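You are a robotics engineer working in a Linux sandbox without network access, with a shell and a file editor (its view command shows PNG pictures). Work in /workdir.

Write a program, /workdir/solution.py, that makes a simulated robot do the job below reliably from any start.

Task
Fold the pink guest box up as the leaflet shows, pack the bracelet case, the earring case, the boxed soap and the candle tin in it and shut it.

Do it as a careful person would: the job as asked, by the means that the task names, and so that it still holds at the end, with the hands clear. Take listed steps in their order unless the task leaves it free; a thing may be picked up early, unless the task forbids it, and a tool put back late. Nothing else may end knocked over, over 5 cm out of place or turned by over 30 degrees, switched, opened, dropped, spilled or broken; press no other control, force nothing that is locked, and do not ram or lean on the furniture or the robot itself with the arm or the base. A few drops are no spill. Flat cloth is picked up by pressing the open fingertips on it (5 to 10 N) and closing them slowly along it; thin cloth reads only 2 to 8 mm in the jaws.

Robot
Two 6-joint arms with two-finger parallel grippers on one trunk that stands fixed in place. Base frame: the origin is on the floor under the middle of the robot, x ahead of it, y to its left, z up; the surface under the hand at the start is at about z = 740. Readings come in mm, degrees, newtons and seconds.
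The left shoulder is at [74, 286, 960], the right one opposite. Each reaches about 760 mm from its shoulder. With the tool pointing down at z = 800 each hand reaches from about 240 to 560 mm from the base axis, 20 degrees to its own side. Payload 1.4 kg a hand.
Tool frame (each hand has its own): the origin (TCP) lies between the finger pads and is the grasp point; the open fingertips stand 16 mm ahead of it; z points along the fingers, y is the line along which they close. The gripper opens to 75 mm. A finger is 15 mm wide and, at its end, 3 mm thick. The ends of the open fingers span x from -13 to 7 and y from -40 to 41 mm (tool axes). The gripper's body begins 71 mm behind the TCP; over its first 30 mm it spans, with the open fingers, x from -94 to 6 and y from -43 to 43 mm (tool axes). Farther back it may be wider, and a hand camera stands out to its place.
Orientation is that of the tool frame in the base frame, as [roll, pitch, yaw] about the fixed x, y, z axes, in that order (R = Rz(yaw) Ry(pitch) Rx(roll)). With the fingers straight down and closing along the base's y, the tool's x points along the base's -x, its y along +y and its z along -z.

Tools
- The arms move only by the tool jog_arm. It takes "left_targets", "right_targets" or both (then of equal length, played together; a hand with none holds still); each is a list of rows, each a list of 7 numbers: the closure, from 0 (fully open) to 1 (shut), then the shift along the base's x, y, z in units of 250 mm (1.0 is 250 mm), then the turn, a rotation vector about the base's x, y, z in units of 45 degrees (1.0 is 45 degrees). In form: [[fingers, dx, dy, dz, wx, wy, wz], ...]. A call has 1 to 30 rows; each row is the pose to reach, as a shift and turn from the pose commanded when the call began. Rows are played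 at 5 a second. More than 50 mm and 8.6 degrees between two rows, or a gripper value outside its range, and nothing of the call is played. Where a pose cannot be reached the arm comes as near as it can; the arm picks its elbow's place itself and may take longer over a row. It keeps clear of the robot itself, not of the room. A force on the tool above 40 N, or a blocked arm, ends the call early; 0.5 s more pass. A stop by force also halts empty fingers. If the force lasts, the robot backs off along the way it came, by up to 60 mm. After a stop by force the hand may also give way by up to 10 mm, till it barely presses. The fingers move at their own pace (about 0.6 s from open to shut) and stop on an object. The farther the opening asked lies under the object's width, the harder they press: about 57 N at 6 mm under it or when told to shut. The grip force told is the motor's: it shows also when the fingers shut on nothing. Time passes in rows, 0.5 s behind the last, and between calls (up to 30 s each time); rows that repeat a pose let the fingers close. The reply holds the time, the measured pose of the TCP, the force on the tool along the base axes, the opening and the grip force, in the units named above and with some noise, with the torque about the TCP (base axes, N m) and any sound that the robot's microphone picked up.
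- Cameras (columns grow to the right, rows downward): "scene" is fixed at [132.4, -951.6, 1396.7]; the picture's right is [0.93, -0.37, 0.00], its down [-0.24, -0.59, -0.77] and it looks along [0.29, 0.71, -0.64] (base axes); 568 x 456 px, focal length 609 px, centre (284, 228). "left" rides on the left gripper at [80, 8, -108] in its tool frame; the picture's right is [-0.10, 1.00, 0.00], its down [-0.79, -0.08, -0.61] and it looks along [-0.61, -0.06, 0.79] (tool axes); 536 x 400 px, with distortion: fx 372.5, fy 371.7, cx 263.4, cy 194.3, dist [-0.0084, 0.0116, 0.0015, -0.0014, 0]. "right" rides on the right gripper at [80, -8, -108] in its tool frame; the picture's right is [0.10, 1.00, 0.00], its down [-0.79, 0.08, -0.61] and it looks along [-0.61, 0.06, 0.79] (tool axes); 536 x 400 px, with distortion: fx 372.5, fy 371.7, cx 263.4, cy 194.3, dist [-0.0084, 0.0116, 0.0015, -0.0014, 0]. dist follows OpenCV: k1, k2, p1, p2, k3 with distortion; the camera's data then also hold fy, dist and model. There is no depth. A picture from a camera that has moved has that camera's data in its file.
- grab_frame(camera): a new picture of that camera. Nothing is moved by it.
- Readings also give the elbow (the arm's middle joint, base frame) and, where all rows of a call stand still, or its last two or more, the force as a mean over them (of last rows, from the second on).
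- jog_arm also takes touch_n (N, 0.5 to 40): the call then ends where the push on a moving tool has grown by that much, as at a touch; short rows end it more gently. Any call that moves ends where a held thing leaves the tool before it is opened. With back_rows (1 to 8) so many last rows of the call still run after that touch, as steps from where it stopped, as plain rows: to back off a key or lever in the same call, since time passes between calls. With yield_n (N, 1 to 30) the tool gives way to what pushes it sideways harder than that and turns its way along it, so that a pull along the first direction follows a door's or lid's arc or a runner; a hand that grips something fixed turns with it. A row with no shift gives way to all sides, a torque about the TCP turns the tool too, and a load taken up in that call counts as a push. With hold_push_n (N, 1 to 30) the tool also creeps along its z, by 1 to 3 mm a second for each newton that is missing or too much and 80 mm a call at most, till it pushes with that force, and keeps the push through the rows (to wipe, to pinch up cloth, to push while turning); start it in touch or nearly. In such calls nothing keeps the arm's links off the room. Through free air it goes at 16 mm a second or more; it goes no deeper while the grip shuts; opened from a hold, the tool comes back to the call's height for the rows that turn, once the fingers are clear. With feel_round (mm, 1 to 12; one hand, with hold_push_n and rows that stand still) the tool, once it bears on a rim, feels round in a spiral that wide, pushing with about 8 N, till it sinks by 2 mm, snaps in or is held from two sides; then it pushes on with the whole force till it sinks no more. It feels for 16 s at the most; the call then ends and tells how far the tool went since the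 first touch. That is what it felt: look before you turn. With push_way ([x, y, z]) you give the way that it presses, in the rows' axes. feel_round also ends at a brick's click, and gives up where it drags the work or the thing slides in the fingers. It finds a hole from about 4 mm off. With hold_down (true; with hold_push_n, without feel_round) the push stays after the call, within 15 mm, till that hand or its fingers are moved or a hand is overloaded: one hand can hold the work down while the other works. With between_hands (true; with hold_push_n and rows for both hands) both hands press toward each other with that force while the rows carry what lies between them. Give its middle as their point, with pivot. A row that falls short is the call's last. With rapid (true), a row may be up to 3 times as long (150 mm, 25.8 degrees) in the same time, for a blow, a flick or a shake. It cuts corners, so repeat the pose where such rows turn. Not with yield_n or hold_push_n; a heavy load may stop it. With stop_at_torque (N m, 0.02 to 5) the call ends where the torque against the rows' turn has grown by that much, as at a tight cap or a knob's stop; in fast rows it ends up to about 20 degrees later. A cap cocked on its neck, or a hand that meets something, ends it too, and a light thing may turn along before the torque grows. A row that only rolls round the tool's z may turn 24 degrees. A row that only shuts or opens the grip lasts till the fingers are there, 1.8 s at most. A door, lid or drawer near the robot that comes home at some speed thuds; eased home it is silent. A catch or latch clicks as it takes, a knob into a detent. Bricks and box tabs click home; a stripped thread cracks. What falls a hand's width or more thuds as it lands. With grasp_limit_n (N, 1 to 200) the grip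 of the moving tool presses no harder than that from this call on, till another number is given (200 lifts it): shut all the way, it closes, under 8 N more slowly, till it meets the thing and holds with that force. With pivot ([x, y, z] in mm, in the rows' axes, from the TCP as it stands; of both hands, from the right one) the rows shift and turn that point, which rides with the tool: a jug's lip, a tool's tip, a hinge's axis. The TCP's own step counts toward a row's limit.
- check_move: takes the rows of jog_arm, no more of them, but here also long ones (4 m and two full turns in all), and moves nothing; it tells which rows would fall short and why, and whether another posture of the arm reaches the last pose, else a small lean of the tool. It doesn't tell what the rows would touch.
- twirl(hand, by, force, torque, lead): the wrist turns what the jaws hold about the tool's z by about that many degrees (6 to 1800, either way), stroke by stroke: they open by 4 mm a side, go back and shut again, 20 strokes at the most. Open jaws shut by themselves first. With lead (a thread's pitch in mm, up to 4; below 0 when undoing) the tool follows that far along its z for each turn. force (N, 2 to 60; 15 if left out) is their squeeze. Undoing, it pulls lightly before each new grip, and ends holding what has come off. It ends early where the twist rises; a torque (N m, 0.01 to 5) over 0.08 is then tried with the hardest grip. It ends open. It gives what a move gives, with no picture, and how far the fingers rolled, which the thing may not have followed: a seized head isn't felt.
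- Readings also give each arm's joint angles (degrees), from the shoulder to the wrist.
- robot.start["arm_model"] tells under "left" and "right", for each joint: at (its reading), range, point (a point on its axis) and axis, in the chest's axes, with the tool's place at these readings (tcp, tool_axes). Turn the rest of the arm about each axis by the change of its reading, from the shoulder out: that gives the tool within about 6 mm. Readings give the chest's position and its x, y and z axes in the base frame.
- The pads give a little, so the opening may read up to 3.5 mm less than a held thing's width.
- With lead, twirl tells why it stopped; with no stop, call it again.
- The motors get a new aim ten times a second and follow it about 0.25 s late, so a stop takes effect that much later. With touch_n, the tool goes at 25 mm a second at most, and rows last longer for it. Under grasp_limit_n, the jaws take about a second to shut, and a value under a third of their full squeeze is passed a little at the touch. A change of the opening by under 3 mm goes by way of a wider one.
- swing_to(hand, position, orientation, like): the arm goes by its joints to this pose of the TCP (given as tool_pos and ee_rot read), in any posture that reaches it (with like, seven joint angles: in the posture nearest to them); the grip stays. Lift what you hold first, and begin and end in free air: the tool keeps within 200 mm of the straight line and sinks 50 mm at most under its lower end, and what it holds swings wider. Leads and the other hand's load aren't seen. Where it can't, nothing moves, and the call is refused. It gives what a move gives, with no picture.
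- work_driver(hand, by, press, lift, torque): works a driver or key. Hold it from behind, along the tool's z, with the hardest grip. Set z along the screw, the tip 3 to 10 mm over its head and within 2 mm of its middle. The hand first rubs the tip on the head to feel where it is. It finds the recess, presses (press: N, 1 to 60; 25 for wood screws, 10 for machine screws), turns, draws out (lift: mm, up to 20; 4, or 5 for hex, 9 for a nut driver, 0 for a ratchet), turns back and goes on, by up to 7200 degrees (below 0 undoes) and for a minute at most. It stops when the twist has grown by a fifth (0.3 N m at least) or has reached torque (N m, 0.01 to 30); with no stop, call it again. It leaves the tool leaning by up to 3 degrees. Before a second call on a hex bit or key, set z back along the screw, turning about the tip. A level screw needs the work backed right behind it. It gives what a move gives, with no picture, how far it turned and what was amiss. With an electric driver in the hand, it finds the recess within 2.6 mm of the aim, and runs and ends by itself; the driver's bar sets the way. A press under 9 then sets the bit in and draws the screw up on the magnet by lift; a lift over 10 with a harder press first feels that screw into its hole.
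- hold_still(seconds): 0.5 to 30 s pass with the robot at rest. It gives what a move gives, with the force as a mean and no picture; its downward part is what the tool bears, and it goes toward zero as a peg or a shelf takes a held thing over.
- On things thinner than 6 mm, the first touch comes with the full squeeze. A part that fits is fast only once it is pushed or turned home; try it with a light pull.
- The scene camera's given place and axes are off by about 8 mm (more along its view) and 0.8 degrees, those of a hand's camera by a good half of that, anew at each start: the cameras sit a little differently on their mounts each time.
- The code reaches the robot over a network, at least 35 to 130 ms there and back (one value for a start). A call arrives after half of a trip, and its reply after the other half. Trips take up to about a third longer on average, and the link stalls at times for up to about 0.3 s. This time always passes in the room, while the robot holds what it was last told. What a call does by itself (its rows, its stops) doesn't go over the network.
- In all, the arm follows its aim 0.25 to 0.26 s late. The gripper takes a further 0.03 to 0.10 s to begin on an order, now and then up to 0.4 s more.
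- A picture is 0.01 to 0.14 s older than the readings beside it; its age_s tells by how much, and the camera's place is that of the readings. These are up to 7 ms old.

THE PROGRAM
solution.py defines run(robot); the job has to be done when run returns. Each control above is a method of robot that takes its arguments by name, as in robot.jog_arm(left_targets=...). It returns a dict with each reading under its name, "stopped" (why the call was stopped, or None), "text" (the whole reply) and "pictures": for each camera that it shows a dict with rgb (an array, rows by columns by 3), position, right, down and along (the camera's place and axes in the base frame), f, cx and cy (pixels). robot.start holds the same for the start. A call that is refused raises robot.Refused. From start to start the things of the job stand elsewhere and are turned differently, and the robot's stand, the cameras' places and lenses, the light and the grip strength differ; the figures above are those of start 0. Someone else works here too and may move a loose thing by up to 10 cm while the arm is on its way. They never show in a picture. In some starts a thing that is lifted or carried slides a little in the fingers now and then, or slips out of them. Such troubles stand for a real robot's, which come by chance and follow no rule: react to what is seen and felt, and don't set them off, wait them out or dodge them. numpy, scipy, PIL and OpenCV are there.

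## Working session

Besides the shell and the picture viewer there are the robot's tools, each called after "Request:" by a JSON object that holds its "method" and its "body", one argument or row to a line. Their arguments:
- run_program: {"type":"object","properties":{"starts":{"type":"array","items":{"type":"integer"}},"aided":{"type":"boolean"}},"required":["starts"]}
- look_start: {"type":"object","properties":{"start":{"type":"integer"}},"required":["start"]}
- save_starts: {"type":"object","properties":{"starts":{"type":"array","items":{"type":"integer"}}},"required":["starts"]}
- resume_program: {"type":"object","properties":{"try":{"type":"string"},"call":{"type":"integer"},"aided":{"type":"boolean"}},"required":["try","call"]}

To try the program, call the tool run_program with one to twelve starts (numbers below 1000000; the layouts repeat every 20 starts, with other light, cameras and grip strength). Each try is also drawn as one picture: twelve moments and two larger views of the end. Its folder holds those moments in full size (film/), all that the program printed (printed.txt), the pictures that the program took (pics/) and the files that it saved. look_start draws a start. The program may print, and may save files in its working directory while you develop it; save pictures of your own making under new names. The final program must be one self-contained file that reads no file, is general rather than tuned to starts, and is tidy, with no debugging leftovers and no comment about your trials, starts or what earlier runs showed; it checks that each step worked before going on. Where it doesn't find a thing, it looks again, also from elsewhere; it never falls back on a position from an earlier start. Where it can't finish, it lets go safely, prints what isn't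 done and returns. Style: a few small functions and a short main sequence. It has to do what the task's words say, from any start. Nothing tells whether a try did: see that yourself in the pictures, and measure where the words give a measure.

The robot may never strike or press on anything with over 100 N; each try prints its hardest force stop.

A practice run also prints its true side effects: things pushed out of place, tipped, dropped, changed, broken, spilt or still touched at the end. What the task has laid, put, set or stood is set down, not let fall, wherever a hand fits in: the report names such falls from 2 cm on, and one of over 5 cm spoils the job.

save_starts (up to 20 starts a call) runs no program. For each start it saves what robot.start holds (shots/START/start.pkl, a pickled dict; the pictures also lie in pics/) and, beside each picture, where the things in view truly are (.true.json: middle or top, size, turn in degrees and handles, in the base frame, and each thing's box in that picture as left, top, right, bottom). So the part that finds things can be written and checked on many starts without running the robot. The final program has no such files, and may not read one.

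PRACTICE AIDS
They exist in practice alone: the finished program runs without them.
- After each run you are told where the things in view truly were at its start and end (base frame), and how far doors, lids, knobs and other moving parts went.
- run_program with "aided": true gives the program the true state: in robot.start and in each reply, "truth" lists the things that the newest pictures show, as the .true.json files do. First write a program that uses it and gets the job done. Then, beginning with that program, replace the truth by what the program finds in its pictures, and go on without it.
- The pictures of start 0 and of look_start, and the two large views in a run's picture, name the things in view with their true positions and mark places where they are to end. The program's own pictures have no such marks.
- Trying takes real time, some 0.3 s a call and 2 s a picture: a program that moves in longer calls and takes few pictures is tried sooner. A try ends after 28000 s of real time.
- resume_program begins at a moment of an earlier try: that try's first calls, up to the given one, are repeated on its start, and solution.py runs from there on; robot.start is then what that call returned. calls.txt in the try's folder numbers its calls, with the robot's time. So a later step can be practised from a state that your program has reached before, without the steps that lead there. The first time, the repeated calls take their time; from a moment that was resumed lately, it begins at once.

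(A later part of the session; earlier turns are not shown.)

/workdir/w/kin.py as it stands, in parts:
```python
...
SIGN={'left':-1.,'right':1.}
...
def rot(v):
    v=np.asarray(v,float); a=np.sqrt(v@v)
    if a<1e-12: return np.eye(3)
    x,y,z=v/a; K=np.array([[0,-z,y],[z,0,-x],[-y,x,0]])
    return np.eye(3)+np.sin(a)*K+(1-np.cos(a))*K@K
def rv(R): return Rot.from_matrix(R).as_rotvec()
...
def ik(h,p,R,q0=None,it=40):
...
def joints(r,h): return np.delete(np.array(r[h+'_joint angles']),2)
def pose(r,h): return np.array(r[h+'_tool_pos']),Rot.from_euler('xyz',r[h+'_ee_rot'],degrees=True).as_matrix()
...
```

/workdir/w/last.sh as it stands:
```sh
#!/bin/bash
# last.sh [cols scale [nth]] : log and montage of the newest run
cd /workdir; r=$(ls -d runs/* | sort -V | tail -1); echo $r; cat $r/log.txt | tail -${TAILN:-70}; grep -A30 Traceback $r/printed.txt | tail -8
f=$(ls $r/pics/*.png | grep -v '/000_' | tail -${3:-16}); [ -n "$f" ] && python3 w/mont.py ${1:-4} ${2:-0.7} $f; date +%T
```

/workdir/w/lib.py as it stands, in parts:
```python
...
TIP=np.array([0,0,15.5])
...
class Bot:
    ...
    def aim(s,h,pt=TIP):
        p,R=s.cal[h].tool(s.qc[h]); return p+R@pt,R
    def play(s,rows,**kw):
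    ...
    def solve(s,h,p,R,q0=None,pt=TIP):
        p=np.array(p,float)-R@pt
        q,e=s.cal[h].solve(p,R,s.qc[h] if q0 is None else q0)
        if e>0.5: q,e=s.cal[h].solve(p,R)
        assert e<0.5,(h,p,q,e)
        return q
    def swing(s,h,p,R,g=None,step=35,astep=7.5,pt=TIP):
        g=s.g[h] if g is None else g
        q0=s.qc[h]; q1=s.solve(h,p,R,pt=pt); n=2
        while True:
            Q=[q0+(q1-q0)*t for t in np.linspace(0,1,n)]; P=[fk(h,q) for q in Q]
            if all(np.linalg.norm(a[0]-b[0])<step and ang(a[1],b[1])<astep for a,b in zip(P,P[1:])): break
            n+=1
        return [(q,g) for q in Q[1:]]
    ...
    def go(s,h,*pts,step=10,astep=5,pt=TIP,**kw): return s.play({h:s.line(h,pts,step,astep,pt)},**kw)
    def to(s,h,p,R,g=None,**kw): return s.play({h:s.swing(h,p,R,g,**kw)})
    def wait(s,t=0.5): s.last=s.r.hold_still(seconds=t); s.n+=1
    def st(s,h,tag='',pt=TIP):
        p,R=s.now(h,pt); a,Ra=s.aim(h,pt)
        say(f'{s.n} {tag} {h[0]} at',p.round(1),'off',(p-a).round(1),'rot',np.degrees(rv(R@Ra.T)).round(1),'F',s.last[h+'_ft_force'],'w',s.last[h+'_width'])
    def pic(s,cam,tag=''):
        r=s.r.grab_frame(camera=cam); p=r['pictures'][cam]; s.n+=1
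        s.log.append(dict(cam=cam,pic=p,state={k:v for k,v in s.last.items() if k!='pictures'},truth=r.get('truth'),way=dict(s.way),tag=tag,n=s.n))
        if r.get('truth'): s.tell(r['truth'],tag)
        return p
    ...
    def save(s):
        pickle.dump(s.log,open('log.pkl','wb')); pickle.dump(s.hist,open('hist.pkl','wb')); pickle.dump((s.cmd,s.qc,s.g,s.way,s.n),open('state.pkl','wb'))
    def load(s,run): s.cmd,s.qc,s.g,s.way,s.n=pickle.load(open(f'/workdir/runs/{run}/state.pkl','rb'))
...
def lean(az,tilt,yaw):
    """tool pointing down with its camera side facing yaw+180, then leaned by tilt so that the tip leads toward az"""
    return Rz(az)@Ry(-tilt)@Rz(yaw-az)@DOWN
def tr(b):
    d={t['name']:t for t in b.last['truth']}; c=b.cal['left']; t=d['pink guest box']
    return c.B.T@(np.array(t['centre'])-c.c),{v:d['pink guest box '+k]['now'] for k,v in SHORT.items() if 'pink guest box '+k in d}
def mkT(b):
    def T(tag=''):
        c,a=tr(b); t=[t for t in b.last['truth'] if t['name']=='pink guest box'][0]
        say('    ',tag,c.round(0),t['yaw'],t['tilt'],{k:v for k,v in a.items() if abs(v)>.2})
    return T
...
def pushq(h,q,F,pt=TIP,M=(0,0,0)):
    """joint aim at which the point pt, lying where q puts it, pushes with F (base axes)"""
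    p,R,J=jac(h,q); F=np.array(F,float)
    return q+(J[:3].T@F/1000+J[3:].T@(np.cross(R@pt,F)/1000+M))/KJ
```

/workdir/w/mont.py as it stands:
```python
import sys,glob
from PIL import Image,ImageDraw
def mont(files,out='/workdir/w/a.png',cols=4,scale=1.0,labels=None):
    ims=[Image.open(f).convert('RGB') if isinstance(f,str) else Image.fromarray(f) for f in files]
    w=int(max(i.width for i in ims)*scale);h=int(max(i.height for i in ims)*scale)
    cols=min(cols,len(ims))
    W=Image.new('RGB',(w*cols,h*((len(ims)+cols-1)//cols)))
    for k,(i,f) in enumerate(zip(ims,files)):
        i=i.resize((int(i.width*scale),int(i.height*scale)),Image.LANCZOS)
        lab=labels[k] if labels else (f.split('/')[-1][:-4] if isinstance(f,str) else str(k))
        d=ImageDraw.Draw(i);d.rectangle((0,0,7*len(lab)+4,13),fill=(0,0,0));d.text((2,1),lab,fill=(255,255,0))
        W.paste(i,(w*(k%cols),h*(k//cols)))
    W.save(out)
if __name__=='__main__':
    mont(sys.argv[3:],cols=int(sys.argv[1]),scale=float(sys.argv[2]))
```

```bash
cd /workdir; cat runs/015_start6/calls.txt; cat > solution.py <<'E'
import sys; sys.path.insert(0,'/workdir/w')
from lib import *
def run(robot):
    C=pickle.load(open('/workdir/w/C.pkl','rb')); b=Bot(robot,{h:C['003_start6',h] for h in SIGN}); T=mkT(b); b.load('015_start6')
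    try:
        x0=-25-86.5
        def row(xi,zi,tau,w,N):
            R=Ry(tau)@lean(0,0,90); s=np.sign(R[0,1]); pt=np.array([0,s*w/2,15.5])
            q=b.solve('right',[xi,0,zi],R,pt=pt)
            return pushq('right',q,[0,0,-N],pt),1-w/75
        T()
        for tau,w in ((26,55),(26,50),(26,44),(22,38),(18,30),(10,20),(3,8)):
            b.play({'right':[row(x0+6,0,tau,w,15)]*2}); b.st('right',(tau,w)); T()
        b.pic('right')
        b.play({'right':[row(x0+5+w/4,z,0,w,N) for z,w,N in ((0,8,10),(0,20,5),(0,40,0),(0,60,0),(3,75,0))]}); b.st('right'); T()
        b.wait(3); T()
        b.wait(10); T()
        b.pic('right')
    finally: b.save()
E
```

```text
1 4.2 s jog_arm
2 5.8 s jog_arm
3 8.7 s jog_arm
4 10.3 s jog_arm
5 13.6 s jog_arm
6 15.8 s jog_arm
7 18.0 s jog_arm
```

Request:
{"method": "resume_program", "body": {
  "try": "015_start6",
  "call": 7,
  "aided": true
}}

```text
start 6: the program ran to its end; ended at 42 s after 12 calls; force stops 0; side effects: none; picture: runs/016_start6/film.png
truly, at the start (base frame, mm): pink guest box middle [448.0, -28.0, 750.0], turned 179.0 degrees; bracelet case middle [542.0, 348.0, 760.0], turned -179.0 degrees; pink guest box inside top [448.0, -30.0, 752.0], turned 179.0 degrees; earring case middle [311.0, 179.0, 762.0], turned -176.0 degrees; boxed soap middle [405.0, 372.0, 760.0], turned 118.0 degrees; candle tin middle [414.0, -431.0, 762.0], turned -20.0 degrees; pink guest box right front ear middle [338.0, 92.0, 750.0], turned to -0.0 degrees (shut 90.0, open 0.0); pink guest box lid flap middle [441.0, -368.0, 750.0], turned to 0.0 degrees (shut 90.0, open 0.0); pink guest box inner wall middle [452.0, 149.0, 750.0], turned to 0.0 degrees (shut 90.0, open 0.0); pink guest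 box wall top middle [451.0, 120.0, 750.0], turned to -0.0 degrees (shut 90.0, open 0.0); pink guest box right lid wing middle [340.0, -261.0, 750.0], turned to 0.0 degrees (shut 90.0, open 0.0); pink guest box front wall middle [451.0, 90.0, 750.0], turned to -0.0 degrees (shut 90.0, open 0.0); pink guest box right side middle [335.0, -26.0, 750.0], turned to 0.0 degrees (shut 90.0, open 0.0); pink guest box lid middle [443.0, -259.0, 750.0], turned to 0.0 degrees (shut 90.0, open 0.0); packing board middle [448.0, -50.0, 744.0], turned -91.0 degrees; pink guest box left front ear middle [564.0, 87.0, 750.0], turned to -0.0 degrees (shut 90.0, open 0.0)
truly, at the end (base frame, mm): pink guest box middle [410.0, -27.0, 750.0], turned 180.0 degrees; bracelet case middle [542.0, 348.0, 760.0], turned -179.0 degrees; pink guest box inside top [410.0, -29.0, 752.0], turned 180.0 degrees; earring case middle [307.0, 181.0, 762.0], turned 178.0 degrees; boxed soap middle [405.0, 372.0, 760.0], turned 118.0 degrees; candle tin middle [414.0, -431.0, 762.0], turned -20.0 degrees; pink guest box right side middle [297.0, -27.0, 752.0], turned to 3.7 degrees (shut 90.0, open 0.0); pink guest box right front ear middle [298.0, 91.0, 752.0], turned to 0.0 degrees (shut 90.0, open 0.0); pink guest box right back ear middle [297.0, -144.0, 752.0], turned to 0.0 degrees (shut 90.0, open 0.0); packing board middle [448.0, -50.0, 744.0], turned -91.0 degrees; pink guest box front wall middle [411.0, 91.0, 751.0], turned to 0.3 degrees (shut 90.0, open 0.0); pink guest box back wall middle [410.0, -145.0, 750.0], turned to 0.0 degrees (shut 90.0, open 0.0); pink guest box wall top middle [411.0, 121.0, 751.0], turned to 0.0 degrees (shut 90.0, open 0.0); pink guest box inner wall middle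 [411.0, 150.0, 751.0], turned to 0.0 degrees (shut 90.0, open 0.0); pink guest box left side middle [523.0, -28.0, 751.0], turned to 0.1 degrees (shut 90.0, open 0.0); pink guest box left front ear middle [524.0, 90.0, 751.0], turned to 0.0 degrees (shut 90.0, open 0.0)
truly, parts that move: pink guest box right front ear turns from 90 (shut) to 0 (open) degrees: -0 at the start, -0 to -0 on the way, 0 at the end; pink guest box lid flap turns from 90 (shut) to 0 (open) degrees: 0 at the start, 0 to 0 on the way, 0 at the end; pink guest box inner wall turns from 90 (shut) to 0 (open) degrees: 0 at the start, 0 to 0 on the way, 0 at the end; pink guest box wall top turns from 90 (shut) to 0 (open) degrees: -0 at the start, -0 to -0 on the way, 0 at the end; pink guest box right lid wing turns from 90 (shut) to 0 (open) degrees: 0 at the start, 0 to 0 on the way, 0 at the end; pink guest box front wall turns from 90 (shut) to 0 (open) degrees: -0 at the start, -0 to 0.3 on the way, 0.3 at the end; pink guest box right side turns from 90 (shut) to 0 (open) degrees: 0 at the start, 0 to 5.3 on the way, 3.7 at the end; pink guest box lid turns from 90 (shut) to 0 (open) degrees: 0 at the start, 0 to 0 on the way, -0 at the end
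```

```bash
cd /workdir; w/last.sh | cut -c1-200
```

```text
runs/016_start6
      [-26.  -1.  -2.] 179.0 0 {'Sn': 5.3}
8 (26, 55) r at [-131.7    2.     8.8] off [-8.1  0.6 40.3] rot [-1.3  0.7 -1.2] F [-2.9, -1.8, 13.8] w 55.0
      [-26.  -1.  -2.] 179.0 0 {'Sn': 5.3}
9 (26, 50) r at [-129.6    2.1    7.8] off [-8.8  0.5 40.9] rot [-1.1  1.4 -1.1] F [-2.3, -1.4, 12.4] w 48.9
      [-26.  -1.  -2.] 179.0 0 {'Sn': 5.3}
10 (26, 44) r at [-127.5    2.1    6.6] off [-10.1   0.4  41.4] rot [-1.3  1.5 -1. ] F [-1.0, -0.9, 14.1] w 43.4
      [-26.  -1.  -2.] 179.0 0 {'Sn': 5.3}
11 (22, 38) r at [-125.1    0.9    4.4] off [-6.2  0.8 38.9] rot [-0.1  1.4 -1.4] F [-2.1, -2.1, 13.1] w 38.0
      [-26.  -1.  -2.] 179.0 0 {'Sn': 5.3}
12 (18, 30) r at [-122.1    1.5    2. ] off [-3.   3.2 36.8] rot [ 0.7  0.7 -1. ] F [6.1, 4.1, 13.2] w 29.6
      [-26.  -1.  -2.] 179.0 0 {'Sn': 5.3}
13 (10, 20) r at [-118.3    0.8   -1.2] off [ 4.5  6.5 33.1] rot [ 1.3 -0.7 -0.6] F [1.4, 2.2, 13.9] w 20.3
      [-27.  -1.  -2.] 179.0 0 {'Sn': 5.3}
14 (3, 8) r at [-113.     0.7   -3.1] off [10.4 10.  31.4] rot [ 1.7 -2.3 -0. ] F [0.1, 1.1, 14.5] w 8.2
      [-27.  -1.  -2.] 179.0 0 {'Sn': 5.3}
15  TRUE box [-27.  -1.  -2.] yaw 179.0 tilt 0 Sn=5.3 Sf=0.1 Efn=0.0 Eff=0.0 Ebn=0.0 F=0.2 T=-0.0 I=-0.0 B=0.1
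16  r at [-121.3   -0.     1.4] off [ 4.  -0.  -1.5] rot [ 0.  -0.7  0.4] F [2.6, 1.1, -0.6] w 74.7
      [-38.   0.  -2.] 180.0 0 {'Sn': 3.7, 'F': 0.3}
      [-38.   0.  -2.] 180.0 0 {'Sn': 3.7, 'F': 0.3}
      [-38.   0.  -2.] 180.0 0 {'Sn': 3.7, 'F': 0.3}
19  TRUE box [-38.   0.  -2.] yaw 180.0 tilt 0 Sn=3.7 Sf=0.1 Efn=0.0 Eff=0.0 Ebn=0.0 F=0.3 T=0.0 I=0.0 B=0.0
17:04:49
```

```bash
cd /workdir; cat > solution.py <<'E'
import sys; sys.path.insert(0,'/workdir/w')
from lib import *
def run(robot):
    C=pickle.load(open('/workdir/w/C.pkl','rb')); b=Bot(robot,{h:C['003_start6',h] for h in SIGN}); T=mkT(b)
    try:
        b.play({'right':b.swing('right',[150,-80,40],lean(0,22,0),0),'left':b.swing('left',[-100,330,200],DOWN,0)})
        b.go('right',([150,-80,-5],),step=9)
        b.go('right',([108,-80,-5],),step=4); T()
        b.go('right',([125,-80,50],),step=12)
        c,_=tr(b); x0=c[0]-86.5; Y=-65
        def row(xi,zi,tau,w,N):
            R=Ry(tau)@lean(0,0,90); s=np.sign(R[0,1]); pt=np.array([0,s*w/2,15.5])
            q=b.solve('right',[xi,Y,zi],R,pt=pt)
            return pushq('right',q,[0,0,-N],pt),1-w/75
        def arc(th,d,m=8):
            E=np.array([53*np.cos(np.radians(th))+d,53*np.sin(np.radians(th))-1.5]); L=np.hypot(*E)
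            return x0+d,np.degrees(np.arctan2(E[1],E[0])-np.arcsin(m/L)),np.sqrt(L*L-m*m)
        b.to('right',[x0-20,Y,40],Ry(-8)@lean(0,0,90),0)
        b.play({'right':[row(x0+17,z,-8,75,0) for z in (30,20,10,4,0)]+[row(x0+17,0,-8,75,n) for n in (5,10,15)]}); b.st('right'); T()
        rows=[]
        for th,d in ((0,15),(0,14),(9,13),(18,12),(27,11),(36,10),(45,9),(54,8)):
            xi,tau,w=arc(th,d); rows.append(row(xi,0,tau,w,15))
        rows+=[row(x0+5,0,tau,w,13) for tau,w in ((38,48),(34,40),(28,32),(21,24),(14,16),(7,10),(0,8))]
        b.play({'right':rows}); b.st('right'); T()
        b.play({'right':[row(x0+5,z,0,8,N) for z,N in ((0,8),(0,3),(2,0))]}); T()
        c,a=tr(b); x0=c[0]-86.5
        if a['Sn']<60: return
        def pin(th,r,g):
            return ([x0-r*np.cos(np.radians(th)),Y,-1.5+r*np.sin(np.radians(th))],Ry(th-90)@lean(0,0,90),g)
        b.go('right',pin(90,25,.88),step=6); T()
        b.go('right',pin(90,25,.6),pin(90,26,.1),step=6); b.wait(1); T('90'); b.wait(3); T()
        for th in (105,120,135):
            c,a=tr(b); x0=c[0]-86.5
            b.go('right',pin(90,25,.1),pin(90,26,.6),pin(90,25,1),pin(90,26,1),step=6); T('pinched')
            b.go('right',*[pin(t,22,1) for t in range(95,th+1,5)],step=6); b.st('right'); T(th)
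            b.go('right',*[pin(t,24,1) for t in range(th,89,-15)],step=6,astep=8)
            b.go('right',pin(90,25,.6),pin(90,26,.1),step=6); b.wait(1); T('free')
        b.wait(10); T(); b.wait(20); T()
        b.pic('scene')
    finally: b.save()
E
```

```text
(no output)
```

Request:
{"method": "run_program", "body": {
  "starts": [6],
  "aided": true
}}

```text
start 6: the program ran to its end; ended at 21 s after 8 calls; force stops 0; side effects: guest box right side is still touched; picture: runs/017_start6/film.png
truly, at the start (base frame, mm): pink guest box middle [448.0, -28.0, 750.0], turned 179.0 degrees; bracelet case middle [542.0, 348.0, 760.0], turned -179.0 degrees; pink guest box inside top [448.0, -30.0, 752.0], turned 179.0 degrees; earring case middle [311.0, 179.0, 762.0], turned -176.0 degrees; boxed soap middle [405.0, 372.0, 760.0], turned 118.0 degrees; candle tin middle [414.0, -431.0, 762.0], turned -20.0 degrees; pink guest box right front ear middle [338.0, 92.0, 750.0], turned to -0.0 degrees (shut 90.0, open 0.0); pink guest box lid flap middle [441.0, -368.0, 750.0], turned to 0.0 degrees (shut 90.0, open 0.0); pink guest box inner wall middle [452.0, 149.0, 750.0], turned to 0.0 degrees (shut 90.0, open 0.0); pink guest box wall top middle [451.0, 120.0, 750.0], turned to -0.0 degrees (shut 90.0, open 0.0); pink guest box right lid wing middle [340.0, -261.0, 750.0], turned to 0.0 degrees (shut 90.0, open 0.0); pink guest box front wall middle [451.0, 90.0, 750.0], turned to -0.0 degrees (shut 90.0, open 0.0); pink guest box right side middle [335.0, -26.0, 750.0], turned to 0.0 degrees (shut 90.0, open 0.0); pink guest box lid middle [443.0, -259.0, 750.0], turned to 0.0 degrees (shut 90.0, open 0.0); packing board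 middle [448.0, -50.0, 744.0], turned -91.0 degrees; pink guest box left front ear middle [564.0, 87.0, 750.0], turned to -0.0 degrees (shut 90.0, open 0.0)
truly, at the end (base frame, mm): pink guest box middle [425.0, -27.0, 750.0], turned 178.0 degrees; bracelet case middle [542.0, 348.0, 760.0], turned -179.0 degrees; pink guest box inside top [425.0, -29.0, 752.0], turned 178.0 degrees; earring case middle [311.0, 179.0, 762.0], turned -176.0 degrees; boxed soap middle [405.0, 372.0, 760.0], turned 118.0 degrees; candle tin middle [414.0, -431.0, 762.0], turned -20.0 degrees; pink guest box right back ear middle [310.0, -141.0, 754.0], turned to 0.1 degrees (shut 90.0, open 0.0); pink guest box right side middle [313.0, -24.0, 754.0], turned to 7.8 degrees (shut 90.0, open 0.0); pink guest box back wall middle [422.0, -145.0, 751.0], turned to 0.1 degrees (shut 90.0, open 0.0); packing board middle [448.0, -50.0, 744.0], turned -91.0 degrees; pink guest box right lid wing middle [316.0, -259.0, 751.0], turned to 0.5 degrees (shut 90.0, open 0.0); pink guest box right front ear middle [316.0, 94.0, 754.0], turned to -0.0 degrees (shut 90.0, open 0.0); pink guest box lid middle [419.0, -258.0, 751.0], turned to -0.1 degrees (shut 90.0, open 0.0); pink guest box front wall middle [429.0, 91.0, 751.0], turned to 0.0 degrees (shut 90.0, open 0.0); pink guest box left back ear middle [535.0, -148.0, 751.0], turned to 0.2 degrees (shut 90.0, open 0.0); pink guest box left side middle [539.0, -30.0, 751.0], turned to 0.1 degrees (shut 90.0, open 0.0)
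truly, parts that move: pink guest box right front ear turns from 90 (shut) to 0 (open) degrees: -0 at the start, -0 to -0 on the way, -0 at the end; pink guest box lid flap turns from 90 (shut) to 0 (open) degrees: 0 at the start, 0 to 0 on the way, 0 at the end; pink guest box inner wall turns from 90 (shut) to 0 (open) degrees: 0 at the start, 0 to 0 on the way, 0 at the end; pink guest box wall top turns from 90 (shut) to 0 (open) degrees: -0 at the start, -0 to -0 on the way, -0 at the end; pink guest box right lid wing turns from 90 (shut) to 0 (open) degrees: 0 at the start, 0 to 0.5 on the way, 0.5 at the end; pink guest box front wall turns from 90 (shut) to 0 (open) degrees: -0 at the start, -0 to 0.1 on the way, 0 at the end; pink guest box right side turns from 90 (shut) to 0 (open) degrees: 0 at the start, 0 to 7.8 on the way, 7.8 at the end; pink guest box lid turns from 90 (shut) to 0 (open) degrees: 0 at the start, -0.1 to 0 on the way, -0.1 at the end
```

```bash
cd /workdir; w/last.sh | cut -c1-200
```

```text
runs/017_start6
      [-24.   0.  -1.] 179.0 0 {}
6  r at [-135.7  -66.6   -7.7] off [33.4 13.1 24.2] rot [ 1.5 -7.6  0.1] F [-2.8, -1.4, 16.5] w 75.0
      [-27.   0.  -2.] 179.0 0 {'Ebf': 0.3}
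7  r at [-118.4  -65.1   -2.6] off [ 9.4  6.1 21. ] rot [ 0.9 -1.8 -0.2] F [0.1, 1.3, 13.1] w 7.4
      [-23.   0.   5.] 178.0 4 {'Sn': 5.3, 'B': 1.5, 'Wn': 0.5}
      [-23.   0.  -2.] 178.0 0 {'Sn': 7.8, 'Wn': 0.5}
17:06:22
```

```bash
cd /workdir; cat > solution.py <<'E'
import sys; sys.path.insert(0,'/workdir/w')
from lib import *
def run(robot):
    C=pickle.load(open('/workdir/w/C.pkl','rb')); b=Bot(robot,{h:C['003_start6',h] for h in SIGN}); T=mkT(b)
    try:
        Y=-70
        def row(xi,zi,tau,w,N,g=None,M=0):
            R=Ry(tau)@lean(0,0,90); s=np.sign(R[0,1]); pt=np.array([0,s*w/2,15.5])
            q=b.solve('right',[xi,Y,zi],R,pt=pt)
            return pushq('right',q,[0,0,-N],pt,(0,M,0)),1-w/75 if g is None else g
        b.play({'right':b.swing('right',[-110,Y,60],lean(0,0,90),0),'left':b.swing('left',[-100,330,200],DOWN,0)})
        for k in range(4):
            c,a=tr(b); x0=c[0]-86.5; th=np.radians(a['Sn']); d=75-5-53*np.cos(th); d=min(d,22); w=53*np.cos(th)+d
            if a['Sn']>50: break
            b.go('right',([x0+d-37.5,Y,55],Ry(-2.5)@lean(0,0,90),0),step=15)
            b.play({'right':[row(x0+d,z,-2.5,75,0) for z in (40,25,12,4,0)]+[row(x0+d,0,-2.5,75,n,M=-.15) for n in (7,14,22)]}); b.st('right'); T()
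            b.play({'right':[row(x0+d,0,-2.5,w,22,1,M=-.15)]*3},grasp_limit_n=12); b.st('right'); T()
            b.play({'right':[row(x0+d,0,t,w-t/8,22,1) for t in (10,23,36)]},rapid=True); b.st('right'); T('top')
            b.play({'right':[row(x0+d,0,t,w-t/8,n,1-(w+3)/75) for t,n in ((23,15),(10,5))]+[row(x0+d,z,10,w+3,0) for z in (5,30,55)]},rapid=True); b.st('right'); T('set')
        b.pic('scene')
    finally: b.save()
E
```

```text
(no output)
```

Request:
{"method": "run_program", "body": {
  "starts": [6],
  "aided": true
}}

```text
start 6: the program crashed; ended at 8 s after 4 calls; force stops 0; side effects: packing board is still touched; guest box is still touched; guest box right side is still touched; picture: runs/018_start6/film.png
truly, at the start (base frame, mm): pink guest box middle [448.0, -28.0, 750.0], turned 179.0 degrees; bracelet case middle [542.0, 348.0, 760.0], turned -179.0 degrees; pink guest box inside top [448.0, -30.0, 752.0], turned 179.0 degrees; earring case middle [311.0, 179.0, 762.0], turned -176.0 degrees; boxed soap middle [405.0, 372.0, 760.0], turned 118.0 degrees; candle tin middle [414.0, -431.0, 762.0], turned -20.0 degrees; pink guest box right front ear middle [338.0, 92.0, 750.0], turned to -0.0 degrees (shut 90.0, open 0.0); pink guest box lid flap middle [441.0, -368.0, 750.0], turned to 0.0 degrees (shut 90.0, open 0.0); pink guest box inner wall middle [452.0, 149.0, 750.0], turned to 0.0 degrees (shut 90.0, open 0.0); pink guest box wall top middle [451.0, 120.0, 750.0], turned to -0.0 degrees (shut 90.0, open 0.0); pink guest box right lid wing middle [340.0, -261.0, 750.0], turned to 0.0 degrees (shut 90.0, open 0.0); pink guest box front wall middle [451.0, 90.0, 750.0], turned to -0.0 degrees (shut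 90.0, open 0.0); pink guest box right side middle [335.0, -26.0, 750.0], turned to 0.0 degrees (shut 90.0, open 0.0); pink guest box lid middle [443.0, -259.0, 750.0], turned to 0.0 degrees (shut 90.0, open 0.0); packing board middle [448.0, -50.0, 744.0], turned -91.0 degrees; pink guest box left front ear middle [564.0, 87.0, 750.0], turned to -0.0 degrees (shut 90.0, open 0.0)
truly, at the end (base frame, mm): pink guest box middle [448.0, -28.0, 750.0], turned 179.0 degrees; bracelet case middle [542.0, 348.0, 760.0], turned -179.0 degrees; pink guest box inside top [448.0, -30.0, 752.0], turned 179.0 degrees; earring case middle [311.0, 179.0, 762.0], turned -176.0 degrees; boxed soap middle [405.0, 372.0, 760.0], turned 118.0 degrees; candle tin middle [414.0, -431.0, 762.0], turned -20.0 degrees; pink guest box right back ear middle [332.0, -143.0, 751.0], turned to 0.1 degrees (shut 90.0, open 0.0); pink guest box right side middle [335.0, -26.0, 751.0], turned to 0.1 degrees (shut 90.0, open 0.0); pink guest box back wall middle [445.0, -146.0, 750.0], turned to 0.1 degrees (shut 90.0, open 0.0); packing board middle [448.0, -50.0, 744.0], turned -91.0 degrees; pink guest box right lid wing middle [340.0, -261.0, 750.0], turned to 0.0 degrees (shut 90.0, open 0.0); pink guest box right front ear middle [337.0, 92.0, 751.0], turned to -0.0 degrees (shut 90.0, open 0.0); pink guest box lid middle [443.0, -259.0, 751.0], turned to -0.1 degrees (shut 90.0, open 0.0); pink guest box front wall middle [450.0, 90.0, 751.0], turned to 0.0 degrees (shut 90.0, open 0.0); pink guest box left back ear middle [558.0, -148.0, 751.0], turned to 0.1 degrees (shut 90.0, open 0.0); pink guest box left side middle [561.0, -30.0, 751.0], turned to -0.0 degrees (shut 90.0, open 0.0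)
truly, parts that move: pink guest box right front ear turns from 90 (shut) to 0 (open) degrees: -0 at the start, -0 to -0 on the way, -0 at the end; pink guest box lid flap turns from 90 (shut) to 0 (open) degrees: 0 at the start, 0 to 0 on the way, 0 at the end; pink guest box inner wall turns from 90 (shut) to 0 (open) degrees: 0 at the start, 0 to 0 on the way, 0 at the end; pink guest box wall top turns from 90 (shut) to 0 (open) degrees: -0 at the start, -0 to -0 on the way, -0 at the end; pink guest box right lid wing turns from 90 (shut) to 0 (open) degrees: 0 at the start, 0 to 0 on the way, 0 at the end; pink guest box front wall turns from 90 (shut) to 0 (open) degrees: -0 at the start, -0 to -0 on the way, 0 at the end; pink guest box right side turns from 90 (shut) to 0 (open) degrees: 0 at the start, 0 to 0.1 on the way, 0.1 at the end; pink guest box lid turns from 90 (shut) to 0 (open) degrees: 0 at the start, -0.1 to 0 on the way, -0.1 at the end
Traceback (most recent call last):
  File "solution.py", line 18, in run
    b.play({'right':[row(x0+d,0,t,w-t/8,22,1) for t in (10,23,36)]},rapid=True); b.st('right'); T('top')
                     ~~~^^^^^^^^^^^^^^^^^^^^^
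  File "solution.py", line 9, in row
    q=b.solve('right',[xi,Y,zi],R,pt=pt)
  File "/workdir/w/lib.py", line 50, in solve
    assert e<0.5,(h,p,q,e)
           ^^^^^
AssertionError: ('right', array([-86.88, -70.  ,  31.79]), array([ 31.46,  68.24,  52.19,  87.6 ,  71.  , -59.86]), 19.202614736137765)
```

```bash
cd /workdir; w/last.sh | cut -c1-200
```

```text
runs/018_start6
3  r at [-110.6  -71.    -4.9] off [41.7 15.3 36.6] rot [ 1.5 -9.5  0.7] F [2.1, -0.1, 21.7] w 75.0
      [ 0.  0. -2.] 179.0 0 {}
4  r at [-107.8  -71.7   -4.9] off [40.9 14.3 37. ] rot [ 0.9 -9.4  0.7] F [-2.1, -2.6, 20.9] w 67.4
      [ 0.  0. -2.] 179.0 0 {}
    b.play({'right':[row(x0+d,0,t,w-t/8,22,1) for t in (10,23,36)]},rapid=True); b.st('right'); T('top')
                     ~~~^^^^^^^^^^^^^^^^^^^^^
  File "solution.py", line 9, in row
    q=b.solve('right',[xi,Y,zi],R,pt=pt)
  File "/workdir/w/lib.py", line 50, in solve
    assert e<0.5,(h,p,q,e)
           ^^^^^
AssertionError: ('right', array([-86.88, -70.  ,  31.79]), array([ 31.46,  68.24,  52.19,  87.6 ,  71.  , -59.86]), 19.202614736137765)
17:09:46
```

```bash
cd /workdir; sed -i 's/(10,23,36)/(8,19,30)/; s/((23,15),(10,5))/((20,15),(10,5))/' solution.py; cat > w/dry.py <<'E'
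"""kinematic dry run: python3 w/dry.py START"""
import sys,os,pickle,json,glob,runpy; sys.path.insert(0,'/workdir/w')
from kin import *
class Fake:
    class Refused(Exception): pass
    def __init__(s,n):
        s.start=pickle.load(open(f'/workdir/shots/{n}/start.pkl','rb')); T={}
        for f in glob.glob(f'/workdir/shots/{n}/pics/*.true.json'):
            d=json.load(open(f))
            for t in (d if isinstance(d,list) else d['things']): T[t['name']]=t
        s.start['truth']=list(T.values()); s.r={k:v for k,v in s.start.items()}; s.r['text']=''; s.r['stopped']=None
        s.cmd={h:pose(s.r,h) for h in SIGN}
    def jog_arm(s,left_targets=None,right_targets=None,rapid=False,**kw):
        for h,rows in (('left',left_targets),('right',right_targets)):
            if not rows: continue
            p0,R0=s.cmd[h]; pp,RR=p0,R0; q=joints(s.r,h)
            for i,w in enumerate(rows):
                p=p0+np.array(w[1:4])*250; R=rot(np.array(w[4:])*np.pi/4)@R0; k=3 if rapid else 1
                assert 0<=w[0]<=1,(h,i,w)
                assert np.linalg.norm(p-pp)<50*k and np.degrees(np.linalg.norm(rv(R@RR.T)))<8.6*k,('row too long',h,i,np.linalg.norm(p-pp),np.degrees(np.linalg.norm(rv(R@RR.T))))
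                q,e=ik(h,p,R,q); pp,RR=p,R
                if e>1: print('REACH',h,i,q,e)
            s.cmd[h]=(p,R); s.r=dict(s.r); s.r[h+'_tool_pos']=list(p); s.r[h+'_ee_rot']=list(Rot.from_matrix(R).as_euler('xyz',degrees=True)); s.r[h+'_joint angles']=list(np.insert(q,2,0)); s.r[h+'_width']=75*(1-w[0])
        return s.r
    def hold_still(s,seconds): return s.r
    def grab_frame(s,camera): return s.r
os.makedirs('/tmp/runs',exist_ok=True); os.chdir('/tmp/runs'); open('log.txt','w')
runpy.run_path('/workdir/solution.py')['run'](Fake(int(sys.argv[1]))); print('dry ok')
E
python3 w/dry.py 6
```

```text
dry ok
```

Request:
{"method": "run_program", "body": {
  "starts": [6],
  "aided": true
}}

```text
start 6: the program ran to its end; ended at 39 s after 22 calls; force stops 0; side effects: none; picture: runs/019_start6/film.png
truly, at the start (base frame, mm): pink guest box middle [448.0, -28.0, 750.0], turned 179.0 degrees; bracelet case middle [542.0, 348.0, 760.0], turned -179.0 degrees; pink guest box inside top [448.0, -30.0, 752.0], turned 179.0 degrees; earring case middle [311.0, 179.0, 762.0], turned -176.0 degrees; boxed soap middle [405.0, 372.0, 760.0], turned 118.0 degrees; candle tin middle [414.0, -431.0, 762.0], turned -20.0 degrees; pink guest box right front ear middle [338.0, 92.0, 750.0], turned to -0.0 degrees (shut 90.0, open 0.0); pink guest box lid flap middle [441.0, -368.0, 750.0], turned to 0.0 degrees (shut 90.0, open 0.0); pink guest box inner wall middle [452.0, 149.0, 750.0], turned to 0.0 degrees (shut 90.0, open 0.0); pink guest box wall top middle [451.0, 120.0, 750.0], turned to -0.0 degrees (shut 90.0, open 0.0); pink guest box right lid wing middle [340.0, -261.0, 750.0], turned to 0.0 degrees (shut 90.0, open 0.0);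 pink guest box front wall middle [451.0, 90.0, 750.0], turned to -0.0 degrees (shut 90.0, open 0.0); pink guest box right side middle [335.0, -26.0, 750.0], turned to 0.0 degrees (shut 90.0, open 0.0); pink guest box lid middle [443.0, -259.0, 750.0], turned to 0.0 degrees (shut 90.0, open 0.0); packing board middle [448.0, -50.0, 744.0], turned -91.0 degrees; pink guest box left front ear middle [564.0, 87.0, 750.0], turned to -0.0 degrees (shut 90.0, open 0.0)
truly, at the end (base frame, mm): pink guest box middle [466.0, -26.0, 750.0], turned 178.0 degrees; bracelet case middle [542.0, 348.0, 760.0], turned -179.0 degrees; pink guest box inside top [466.0, -28.0, 752.0], turned 178.0 degrees; earring case middle [311.0, 179.0, 762.0], turned -176.0 degrees; boxed soap middle [405.0, 372.0, 760.0], turned 118.0 degrees; candle tin middle [414.0, -431.0, 762.0], turned -20.0 degrees; pink guest box right back ear middle [353.0, -140.0, 763.0], turned to 0.1 degrees (shut 90.0, open 0.0); pink guest box right side middle [356.0, -23.0, 763.0], turned to 28.2 degrees (shut 90.0, open 0.0); packing board middle [448.0, -50.0, 744.0], turned -91.0 degrees; pink guest box back wall middle [463.0, -144.0, 751.0], turned to 0.2 degrees (shut 90.0, open 0.0); pink guest box right lid wing middle [356.0, -258.0, 751.0], turned to 0.1 degrees (shut 90.0, open 0.0); pink guest box right front ear middle [360.0, 95.0, 763.0], turned to 0.0 degrees (shut 90.0, open 0.0); pink guest box lid middle [459.0, -257.0, 751.0], turned to -0.2 degrees (shut 90.0, open 0.0); pink guest box front wall middle [470.0, 92.0, 751.0], turned to 0.0 degrees (shut 90.0, open 0.0); pink guest box left back ear middle [576.0, -147.0, 751.0], turned to 0.1 degrees (shut 90.0, open 0.0); pink guest box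 left side middle [579.0, -29.0, 751.0], turned to 0.1 degrees (shut 90.0, open 0.0)
truly, parts that move: pink guest box right front ear turns from 90 (shut) to 0 (open) degrees: -0 at the start, -0 to -0 on the way, 0 at the end; pink guest box lid flap turns from 90 (shut) to 0 (open) degrees: 0 at the start, 0 to 0 on the way, 0 at the end; pink guest box inner wall turns from 90 (shut) to 0 (open) degrees: 0 at the start, 0 to 0 on the way, 0 at the end; pink guest box wall top turns from 90 (shut) to 0 (open) degrees: -0 at the start, -0 to -0 on the way, 0 at the end; pink guest box right lid wing turns from 90 (shut) to 0 (open) degrees: 0 at the start, 0 to 0.1 on the way, 0.1 at the end; pink guest box front wall turns from 90 (shut) to 0 (open) degrees: -0 at the start, -0 to 0.1 on the way, 0 at the end; pink guest box right side turns from 90 (shut) to 0 (open) degrees: 0 at the start, 0 to 57.4 on the way, 28.2 at the end; pink guest box lid turns from 90 (shut) to 0 (open) degrees: 0 at the start, -0.2 to 0 on the way, -0.2 at the end
```

```bash
cd /workdir; w/last.sh | cut -c1-200
```

```text
runs/019_start6
3  r at [-110.1  -69.6   -4.9] off [42.1 16.7 36.7] rot [ 1.5 -9.5  0.5] F [1.9, -0.4, 21.5] w 75.0
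      [ 0.  0. -2.] 179.0 0 {}
4  r at [-107.9  -70.    -4.8] off [40.9 16.  37.1] rot [ 1.2 -9.4  0.5] F [1.3, 0.2, 20.0] w 67.8
      [-1. -0. -2.] 179.0 0 {}
5  r at [-81.7 -67.   -0.4] off [ 2.1 -4.5 48.1] rot [-2.9 -0.1 -0.5] F [-1.0, -4.0, 15.2] w 12.2
     top [-3. -0. -2.] 179.0 0 {'Sn': 8.0}
6  r at [-106.2  -70.6   56.5] off [-0.7 -0.6 -4.9] rot [ 0.1  0.4 -0.1] F [1.3, 0.7, -2.6] w 72.5
     set [-3. -0. -2.] 179.0 0 {'Sn': 8.0}
8  r at [-111.8  -71.5   -4.6] off [42.6 14.7 36.5] rot [ 1.3 -9.1  0.5] F [-3.4, -2.1, 20.2] w 72.5
      [-3. -0. -2.] 179.0 0 {'Sn': 8.0}
9  r at [-110.   -71.    -5.1] off [41.  15.  36.3] rot [ 1.  -9.3  0.6] F [-0.8, 0.7, 19.8] w 66.9
      [-3. -0. -2.] 179.0 0 {'Sn': 7.9}
10  r at [-105.3  -68.4   10.1] off [-19.2  -6.   58.2] rot [-4.1  4.6 -1.7] F [-6.2, -2.7, 18.8] w 51.2
     top [ 3.  1. -2.] 179.0 0 {'Sn': 36.7}
11  r at [-108.5  -70.9   59.5] off [-0.6 -0.9 -1.8] rot [ 0.1  0.5 -0. ] F [4.8, 4.0, -1.2] w 72.9
     set [ 4.  1. -2.] 179.0 0 {'Sn': 15.8}
13  r at [-104.1  -70.5   -4.7] off [43.  15.9 37.9] rot [ 1.7 -9.5  0.7] F [0.9, -0.3, 20.7] w 72.9
      [ 4.  1. -2.] 179.0 0 {'Sn': 15.8}
14  r at [-101.3  -71.5   -5. ] off [42.3 14.6 37.8] rot [ 1.1 -9.5  0.7] F [-1.2, -1.1, 21.0] w 67.5
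      [ 4.  1. -2.] 179.0 0 {'Sn': 15.9}
15  r at [-97.8 -69.2   9.5] off [-19.6  -6.6  59.2] rot [-3.9  4.5 -1.7] F [-6.4, -3.0, 19.7] w 48.4
     top [12.  1. -2.] 178.0 0 {'Sn': 45.6, 'B': 0.3}
16  r at [-101.3  -69.9   58.6] off [-1.8  0.1 -2.8] rot [-0.1  0.5  0.1] F [-1.6, 0.2, -2.6] w 73.2
     set [12.  1. -2.] 178.0 0 {'Sn': 23.5}
18  r at [-93.2 -71.1  -4.9] off [44.9 15.5 39.6] rot [ 1.5 -9.8  0.4] F [-3.7, -1.8, 20.0] w 73.3
      [12.  1. -2.] 178.0 0 {'Sn': 23.5}
19  r at [-91.5 -71.3  -5. ] off [43.1 15.  39.7] rot [ 1.1 -9.8  0.5] F [1.3, 0.7, 20.6] w 67.5
      [11.  1. -2.] 178.0 0 {'Sn': 24.3}
20  r at [-86.8 -69.1   9.7] off [-18.5  -6.2  61.5] rot [-3.5  3.7 -1.8] F [-4.5, -0.3, 20.5] w 52.1
     top [16.  2. -2.] 178.0 0 {'Sn': 57.4}
21  r at [-90.8 -70.8  58. ] off [-1.8 -0.8 -3.3] rot [ 0.   0.3 -0. ] F [4.0, 4.9, -1.5] w 72.8
     set [18.  2. -2.] 178.0 0 {'Sn': 28.2}
22  TRUE box [18.  2. -2.] yaw 178.0 tilt 0 Sn=28.2 Sf=0.1 Efn=0.0 Ebn=0.1 Ebf=0.1 F=0.0 T=0.0 B=0.2 L=-0.2 Wn=0.1
17:11:51
```

```bash
cd /workdir; cat > w/t10.py <<'E'
import sys; sys.path.insert(0,'/workdir/w')
from lib import *
def ok(h,p,R,q=None):
    q,e=ik(h,np.array(p)-R@TIP,R,q); return (e<.5 and (q>LO+3).all() and (q<HI-4).all() and q[2]>15),q
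for h,sg,name in (('right',1,'near'),('left',1,'near'),('right',-1,'far'),('left',-1,'far')):
  print(h,name,'max tilt; rows y, cols inner-tip x')
  xs=range(240,440,30) if sg>0 else range(380,600,30)
  print('     ',list(xs))
  for y in range(-450,151,75):
    out=[]
    for x in xs:
        best=-1
        for yaw in (90,-90):
            q=None
            for tau in range(0,80,5):
                R=Ry(sg*tau)@lean(0,0,yaw); o,q=ok(h,np.array([x,y,752])+Ry(sg*tau)@[-sg*33,0,0],R,q)
                if not o: break
                best=max(best,tau)
        out.append(best)
    print(y,out)
E
python3 w/t10.py
```

```text
right near max tilt; rows y, cols inner-tip x
      [240, 270, 300, 330, 360, 390, 420]
-450 [55, 50, 45, 45, 40, 35, 30]
-375 [60, 55, 50, 45, 40, 35, 30]
-300 [60, 55, 50, 45, 40, 35, 30]
-225 [60, 55, 50, 45, 40, 35, 30]
-150 [55, 50, 45, 40, 40, 35, 30]
-75 [50, 45, 40, 35, 30, 25, 20]
0 [45, 40, 35, 30, 25, 20, 15]
75 [30, 25, 20, 15, 10, 5, 0]
150 [10, 5, -1, -1, -1, -1, -1]
left near max tilt; rows y, cols inner-tip x
      [240, 270, 300, 330, 360, 390, 420]
-450 [-1, -1, -1, -1, -1, -1, -1]
-375 [-1, -1, -1, -1, -1, -1, -1]
-300 [-1, -1, -1, -1, -1, -1, -1]
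-225 [-1, -1, -1, -1, -1, -1, -1]
-150 [10, 5, -1, -1, -1, -1, -1]
-75 [30, 25, 20, 15, 10, 5, 0]
0 [45, 40, 35, 30, 25, 20, 15]
75 [50, 45, 40, 35, 30, 25, 20]
150 [55, 50, 45, 40, 40, 35, 30]
right far max tilt; rows y, cols inner-tip x
      [380, 410, 440, 470, 500, 530, 560, 590]
-450 [70, 70, 70, 75, 75, 70, -1, -1]
-375 [60, 60, 65, 65, 70, 75, 75, -1]
-300 [55, 60, 60, 65, 65, 70, -1, -1]
-225 [60, 60, 65, 65, 70, 75, 75, -1]
-150 [70, 70, 70, 75, 75, 70, -1, -1]
-75 [75, 75, 75, 75, 75, -1, -1, -1]
0 [75, 75, -1, -1, -1, -1, -1, -1]
75 [-1, -1, -1, -1, -1, -1, -1, -1]
150 [-1, -1, -1, -1, -1, -1, -1, -1]
left far max tilt; rows y, cols inner-tip x
      [380, 410, 440, 470, 500, 530, 560, 590]
-450 [-1, -1, -1, -1, -1, -1, -1, -1]
-375 [-1, -1, -1, -1, -1, -1, -1, -1]
-300 [-1, -1, -1, -1, -1, -1, -1, -1]
-225 [-1, -1, -1, -1, -1, -1, -1, -1]
-150 [-1, -1, -1, -1, -1, -1, -1, -1]
-75 [-1, -1, -1, -1, -1, -1, -1, -1]
0 [75, 75, -1, -1, -1, -1, -1, -1]
75 [75, 75, 75, 75, 75, -1, -1, -1]
150 [70, 70, 70, 75, 75, 70, -1, -1]
```

```bash
cd /workdir; cat >> w/lib.py <<'E'
def frame(b):
    """true box frame in the world frame"""
    c,a=tr(b); t=[t for t in b.last['truth'] if t['name']=='pink guest box'][0]; B=b.cal['left'].B
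    yaw=t['yaw']-180-np.degrees(np.arctan2(B[1,0],B[0,0])); c[2]=0
    return c,Rz(yaw),a
def bend(b,h,O,u,L,th0,tmax,yaw,N=18,P=14,T=None,dmax=22):
    """O on the crease, u outward; one squeeze-and-tilt"""
    ax=np.cross(u,[0,0,1.]); R0=lean(0,0,yaw); s=-np.sign(R0[:,1]@u)
    ext=L*np.cos(np.radians(min(th0,90))); d=min(70-ext,dmax); w=ext+d; I=O-u*d; wo=min(75,w+8)
    def row(z,tau,w,N,g=None,M=0):
        R=rot(ax*np.radians(tau))@R0; pt=np.array([0,s*w/2,15.5])
        return pushq(h,b.solve(h,I+[0,0,z],R,pt=pt),[0,0,-N],pt,ax*M),1-w/75 if g is None else g
    top=max(25,L*np.sin(np.radians(min(th0,90)))+15)
    b.to(h,I+u*wo/2+[0,0,top],rot(ax*np.radians(-2.5))@R0,1-wo/75)
    b.play({h:[row(z,-2.5,wo,0) for z in np.linspace(top,0,6)[1:]]+[row(0,-2.5,wo,N*k/3,M=-.12) for k in (1,2,3)]})
    b.play({h:[row(0,-2.5,w,N,1,M=-.12)]*3},grasp_limit_n=P); b.st(h,'shut'); T()
    w=min(w,b.last[h+'_width'])
    b.play({h:[row(0,t,w-t/8,N,1) for t in np.linspace(-2.5,tmax,4)[1:]]},rapid=True); b.st(h,'top'); T('top')
    w=b.last[h+'_width']; t=tmax-18
    b.play({h:[row(0,tmax-6,w+1,N,1),row(0,tmax-12,w+2,N*.7,1),row(0,t,w+3,N*.4,1)]}); w=b.last[h+'_width']; T('eased')
    wo=min(75,w+20)
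    b.play({h:[row(1,t,w,0,1),row(2,t,w+6,0),row(3,t,wo,0),row(6,t,wo,0)]})
    p,R=b.aim(h); b.go(h,(p-R[:,2]*65,),step=20); T('set')
E
cat > solution.py <<'E'
import sys; sys.path.insert(0,'/workdir/w')
from lib import *
def run(robot):
    C=pickle.load(open('/workdir/w/C.pkl','rb')); b=Bot(robot,{h:C['003_start6',h] for h in SIGN}); T=mkT(b)
    try:
        b.play({'right':b.swing('right',[150,-80,40],lean(0,22,0),0),'left':b.swing('left',[-100,330,200],DOWN,0)})
        b.go('right',([150,-80,-5],),step=9)
        b.go('right',([75,-80,-5],),step=5); T()
        b.go('right',([85,-80,50],),step=12)
        for k in range(7):
            c,B,a=frame(b)
            if a['Sn']>88: break
            bend(b,'right',c+B@[-86.5,-65,0],B@[-1,0,0],53,a['Sn'],33,90+np.degrees(np.arctan2(B[1,0],B[0,0])),T=T)
        b.wait(10); T(); b.wait(20); T()
        b.pic('scene')
    finally: b.save()
E
python3 w/dry.py 6
```

```text
Traceback (most recent call last):
  File "/workdir/w/dry.py", line 28, in <module>
    runpy.run_path('/workdir/solution.py')['run'](Fake(int(sys.argv[1]))); print('dry ok')
    ~~~~~~~~~~~~~~~~~~~~~~~~~~~~~~~~~~~~~~~~~~~~~^^^^^^^^^^^^^^^^^^^^^^^^
  File "/workdir/solution.py", line 13, in run
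    bend(b,'right',c+B@[-86.5,-65,0],B@[-1,0,0],53,a['Sn'],33,90+np.degrees(np.arctan2(B[1,0],B[0,0])),T=T)
    ~~~~^^^^^^^^^^^^^^^^^^^^^^^^^^^^^^^^^^^^^^^^^^^^^^^^^^^^^^^^^^^^^^^^^^^^^^^^^^^^^^^^^^^^^^^^^^^^^^^^^^^
  File "/workdir/w/lib.py", line 125, in bend
    b.play({h:[row(0,t,w-t/8,N,1) for t in np.linspace(-2.5,tmax,4)[1:]]},rapid=True); b.st(h,'top'); T('top')
               ~~~^^^^^^^^^^^^^^^
  File "/workdir/w/lib.py", line 119, in row
    return pushq(h,b.solve(h,I+[0,0,z],R,pt=pt),[0,0,-N],pt,ax*M),1-w/75 if g is None else g
                   ~~~~~~~^^^^^^^^^^^^^^^^^^^^^
  File "/workdir/w/lib.py", line 50, in solve
    assert e<0.5,(h,p,q,e)
           ^^^^^
AssertionError: ('right', array([-59.01, -65.29,  11.88]), array([ 30.7 ,  76.86,  37.51,  87.58,  72.9 , -59.91]), 38.52902938543595)
```

```bash
cd /workdir; python3 - <<'E'
s=open('w/dry.py').read()
s=s.replace("        s.start['truth']=","        if len(sys.argv)>2: T['pink guest box']['centre'][0]+=float(sys.argv[2])\n        s.start['truth']=")
open('w/dry.py','w').write(s)
E
python3 w/dry.py 6 -55; python3 w/dry.py 6 -40 2>&1 | tail -1
```

```text
dry ok
dry ok
```

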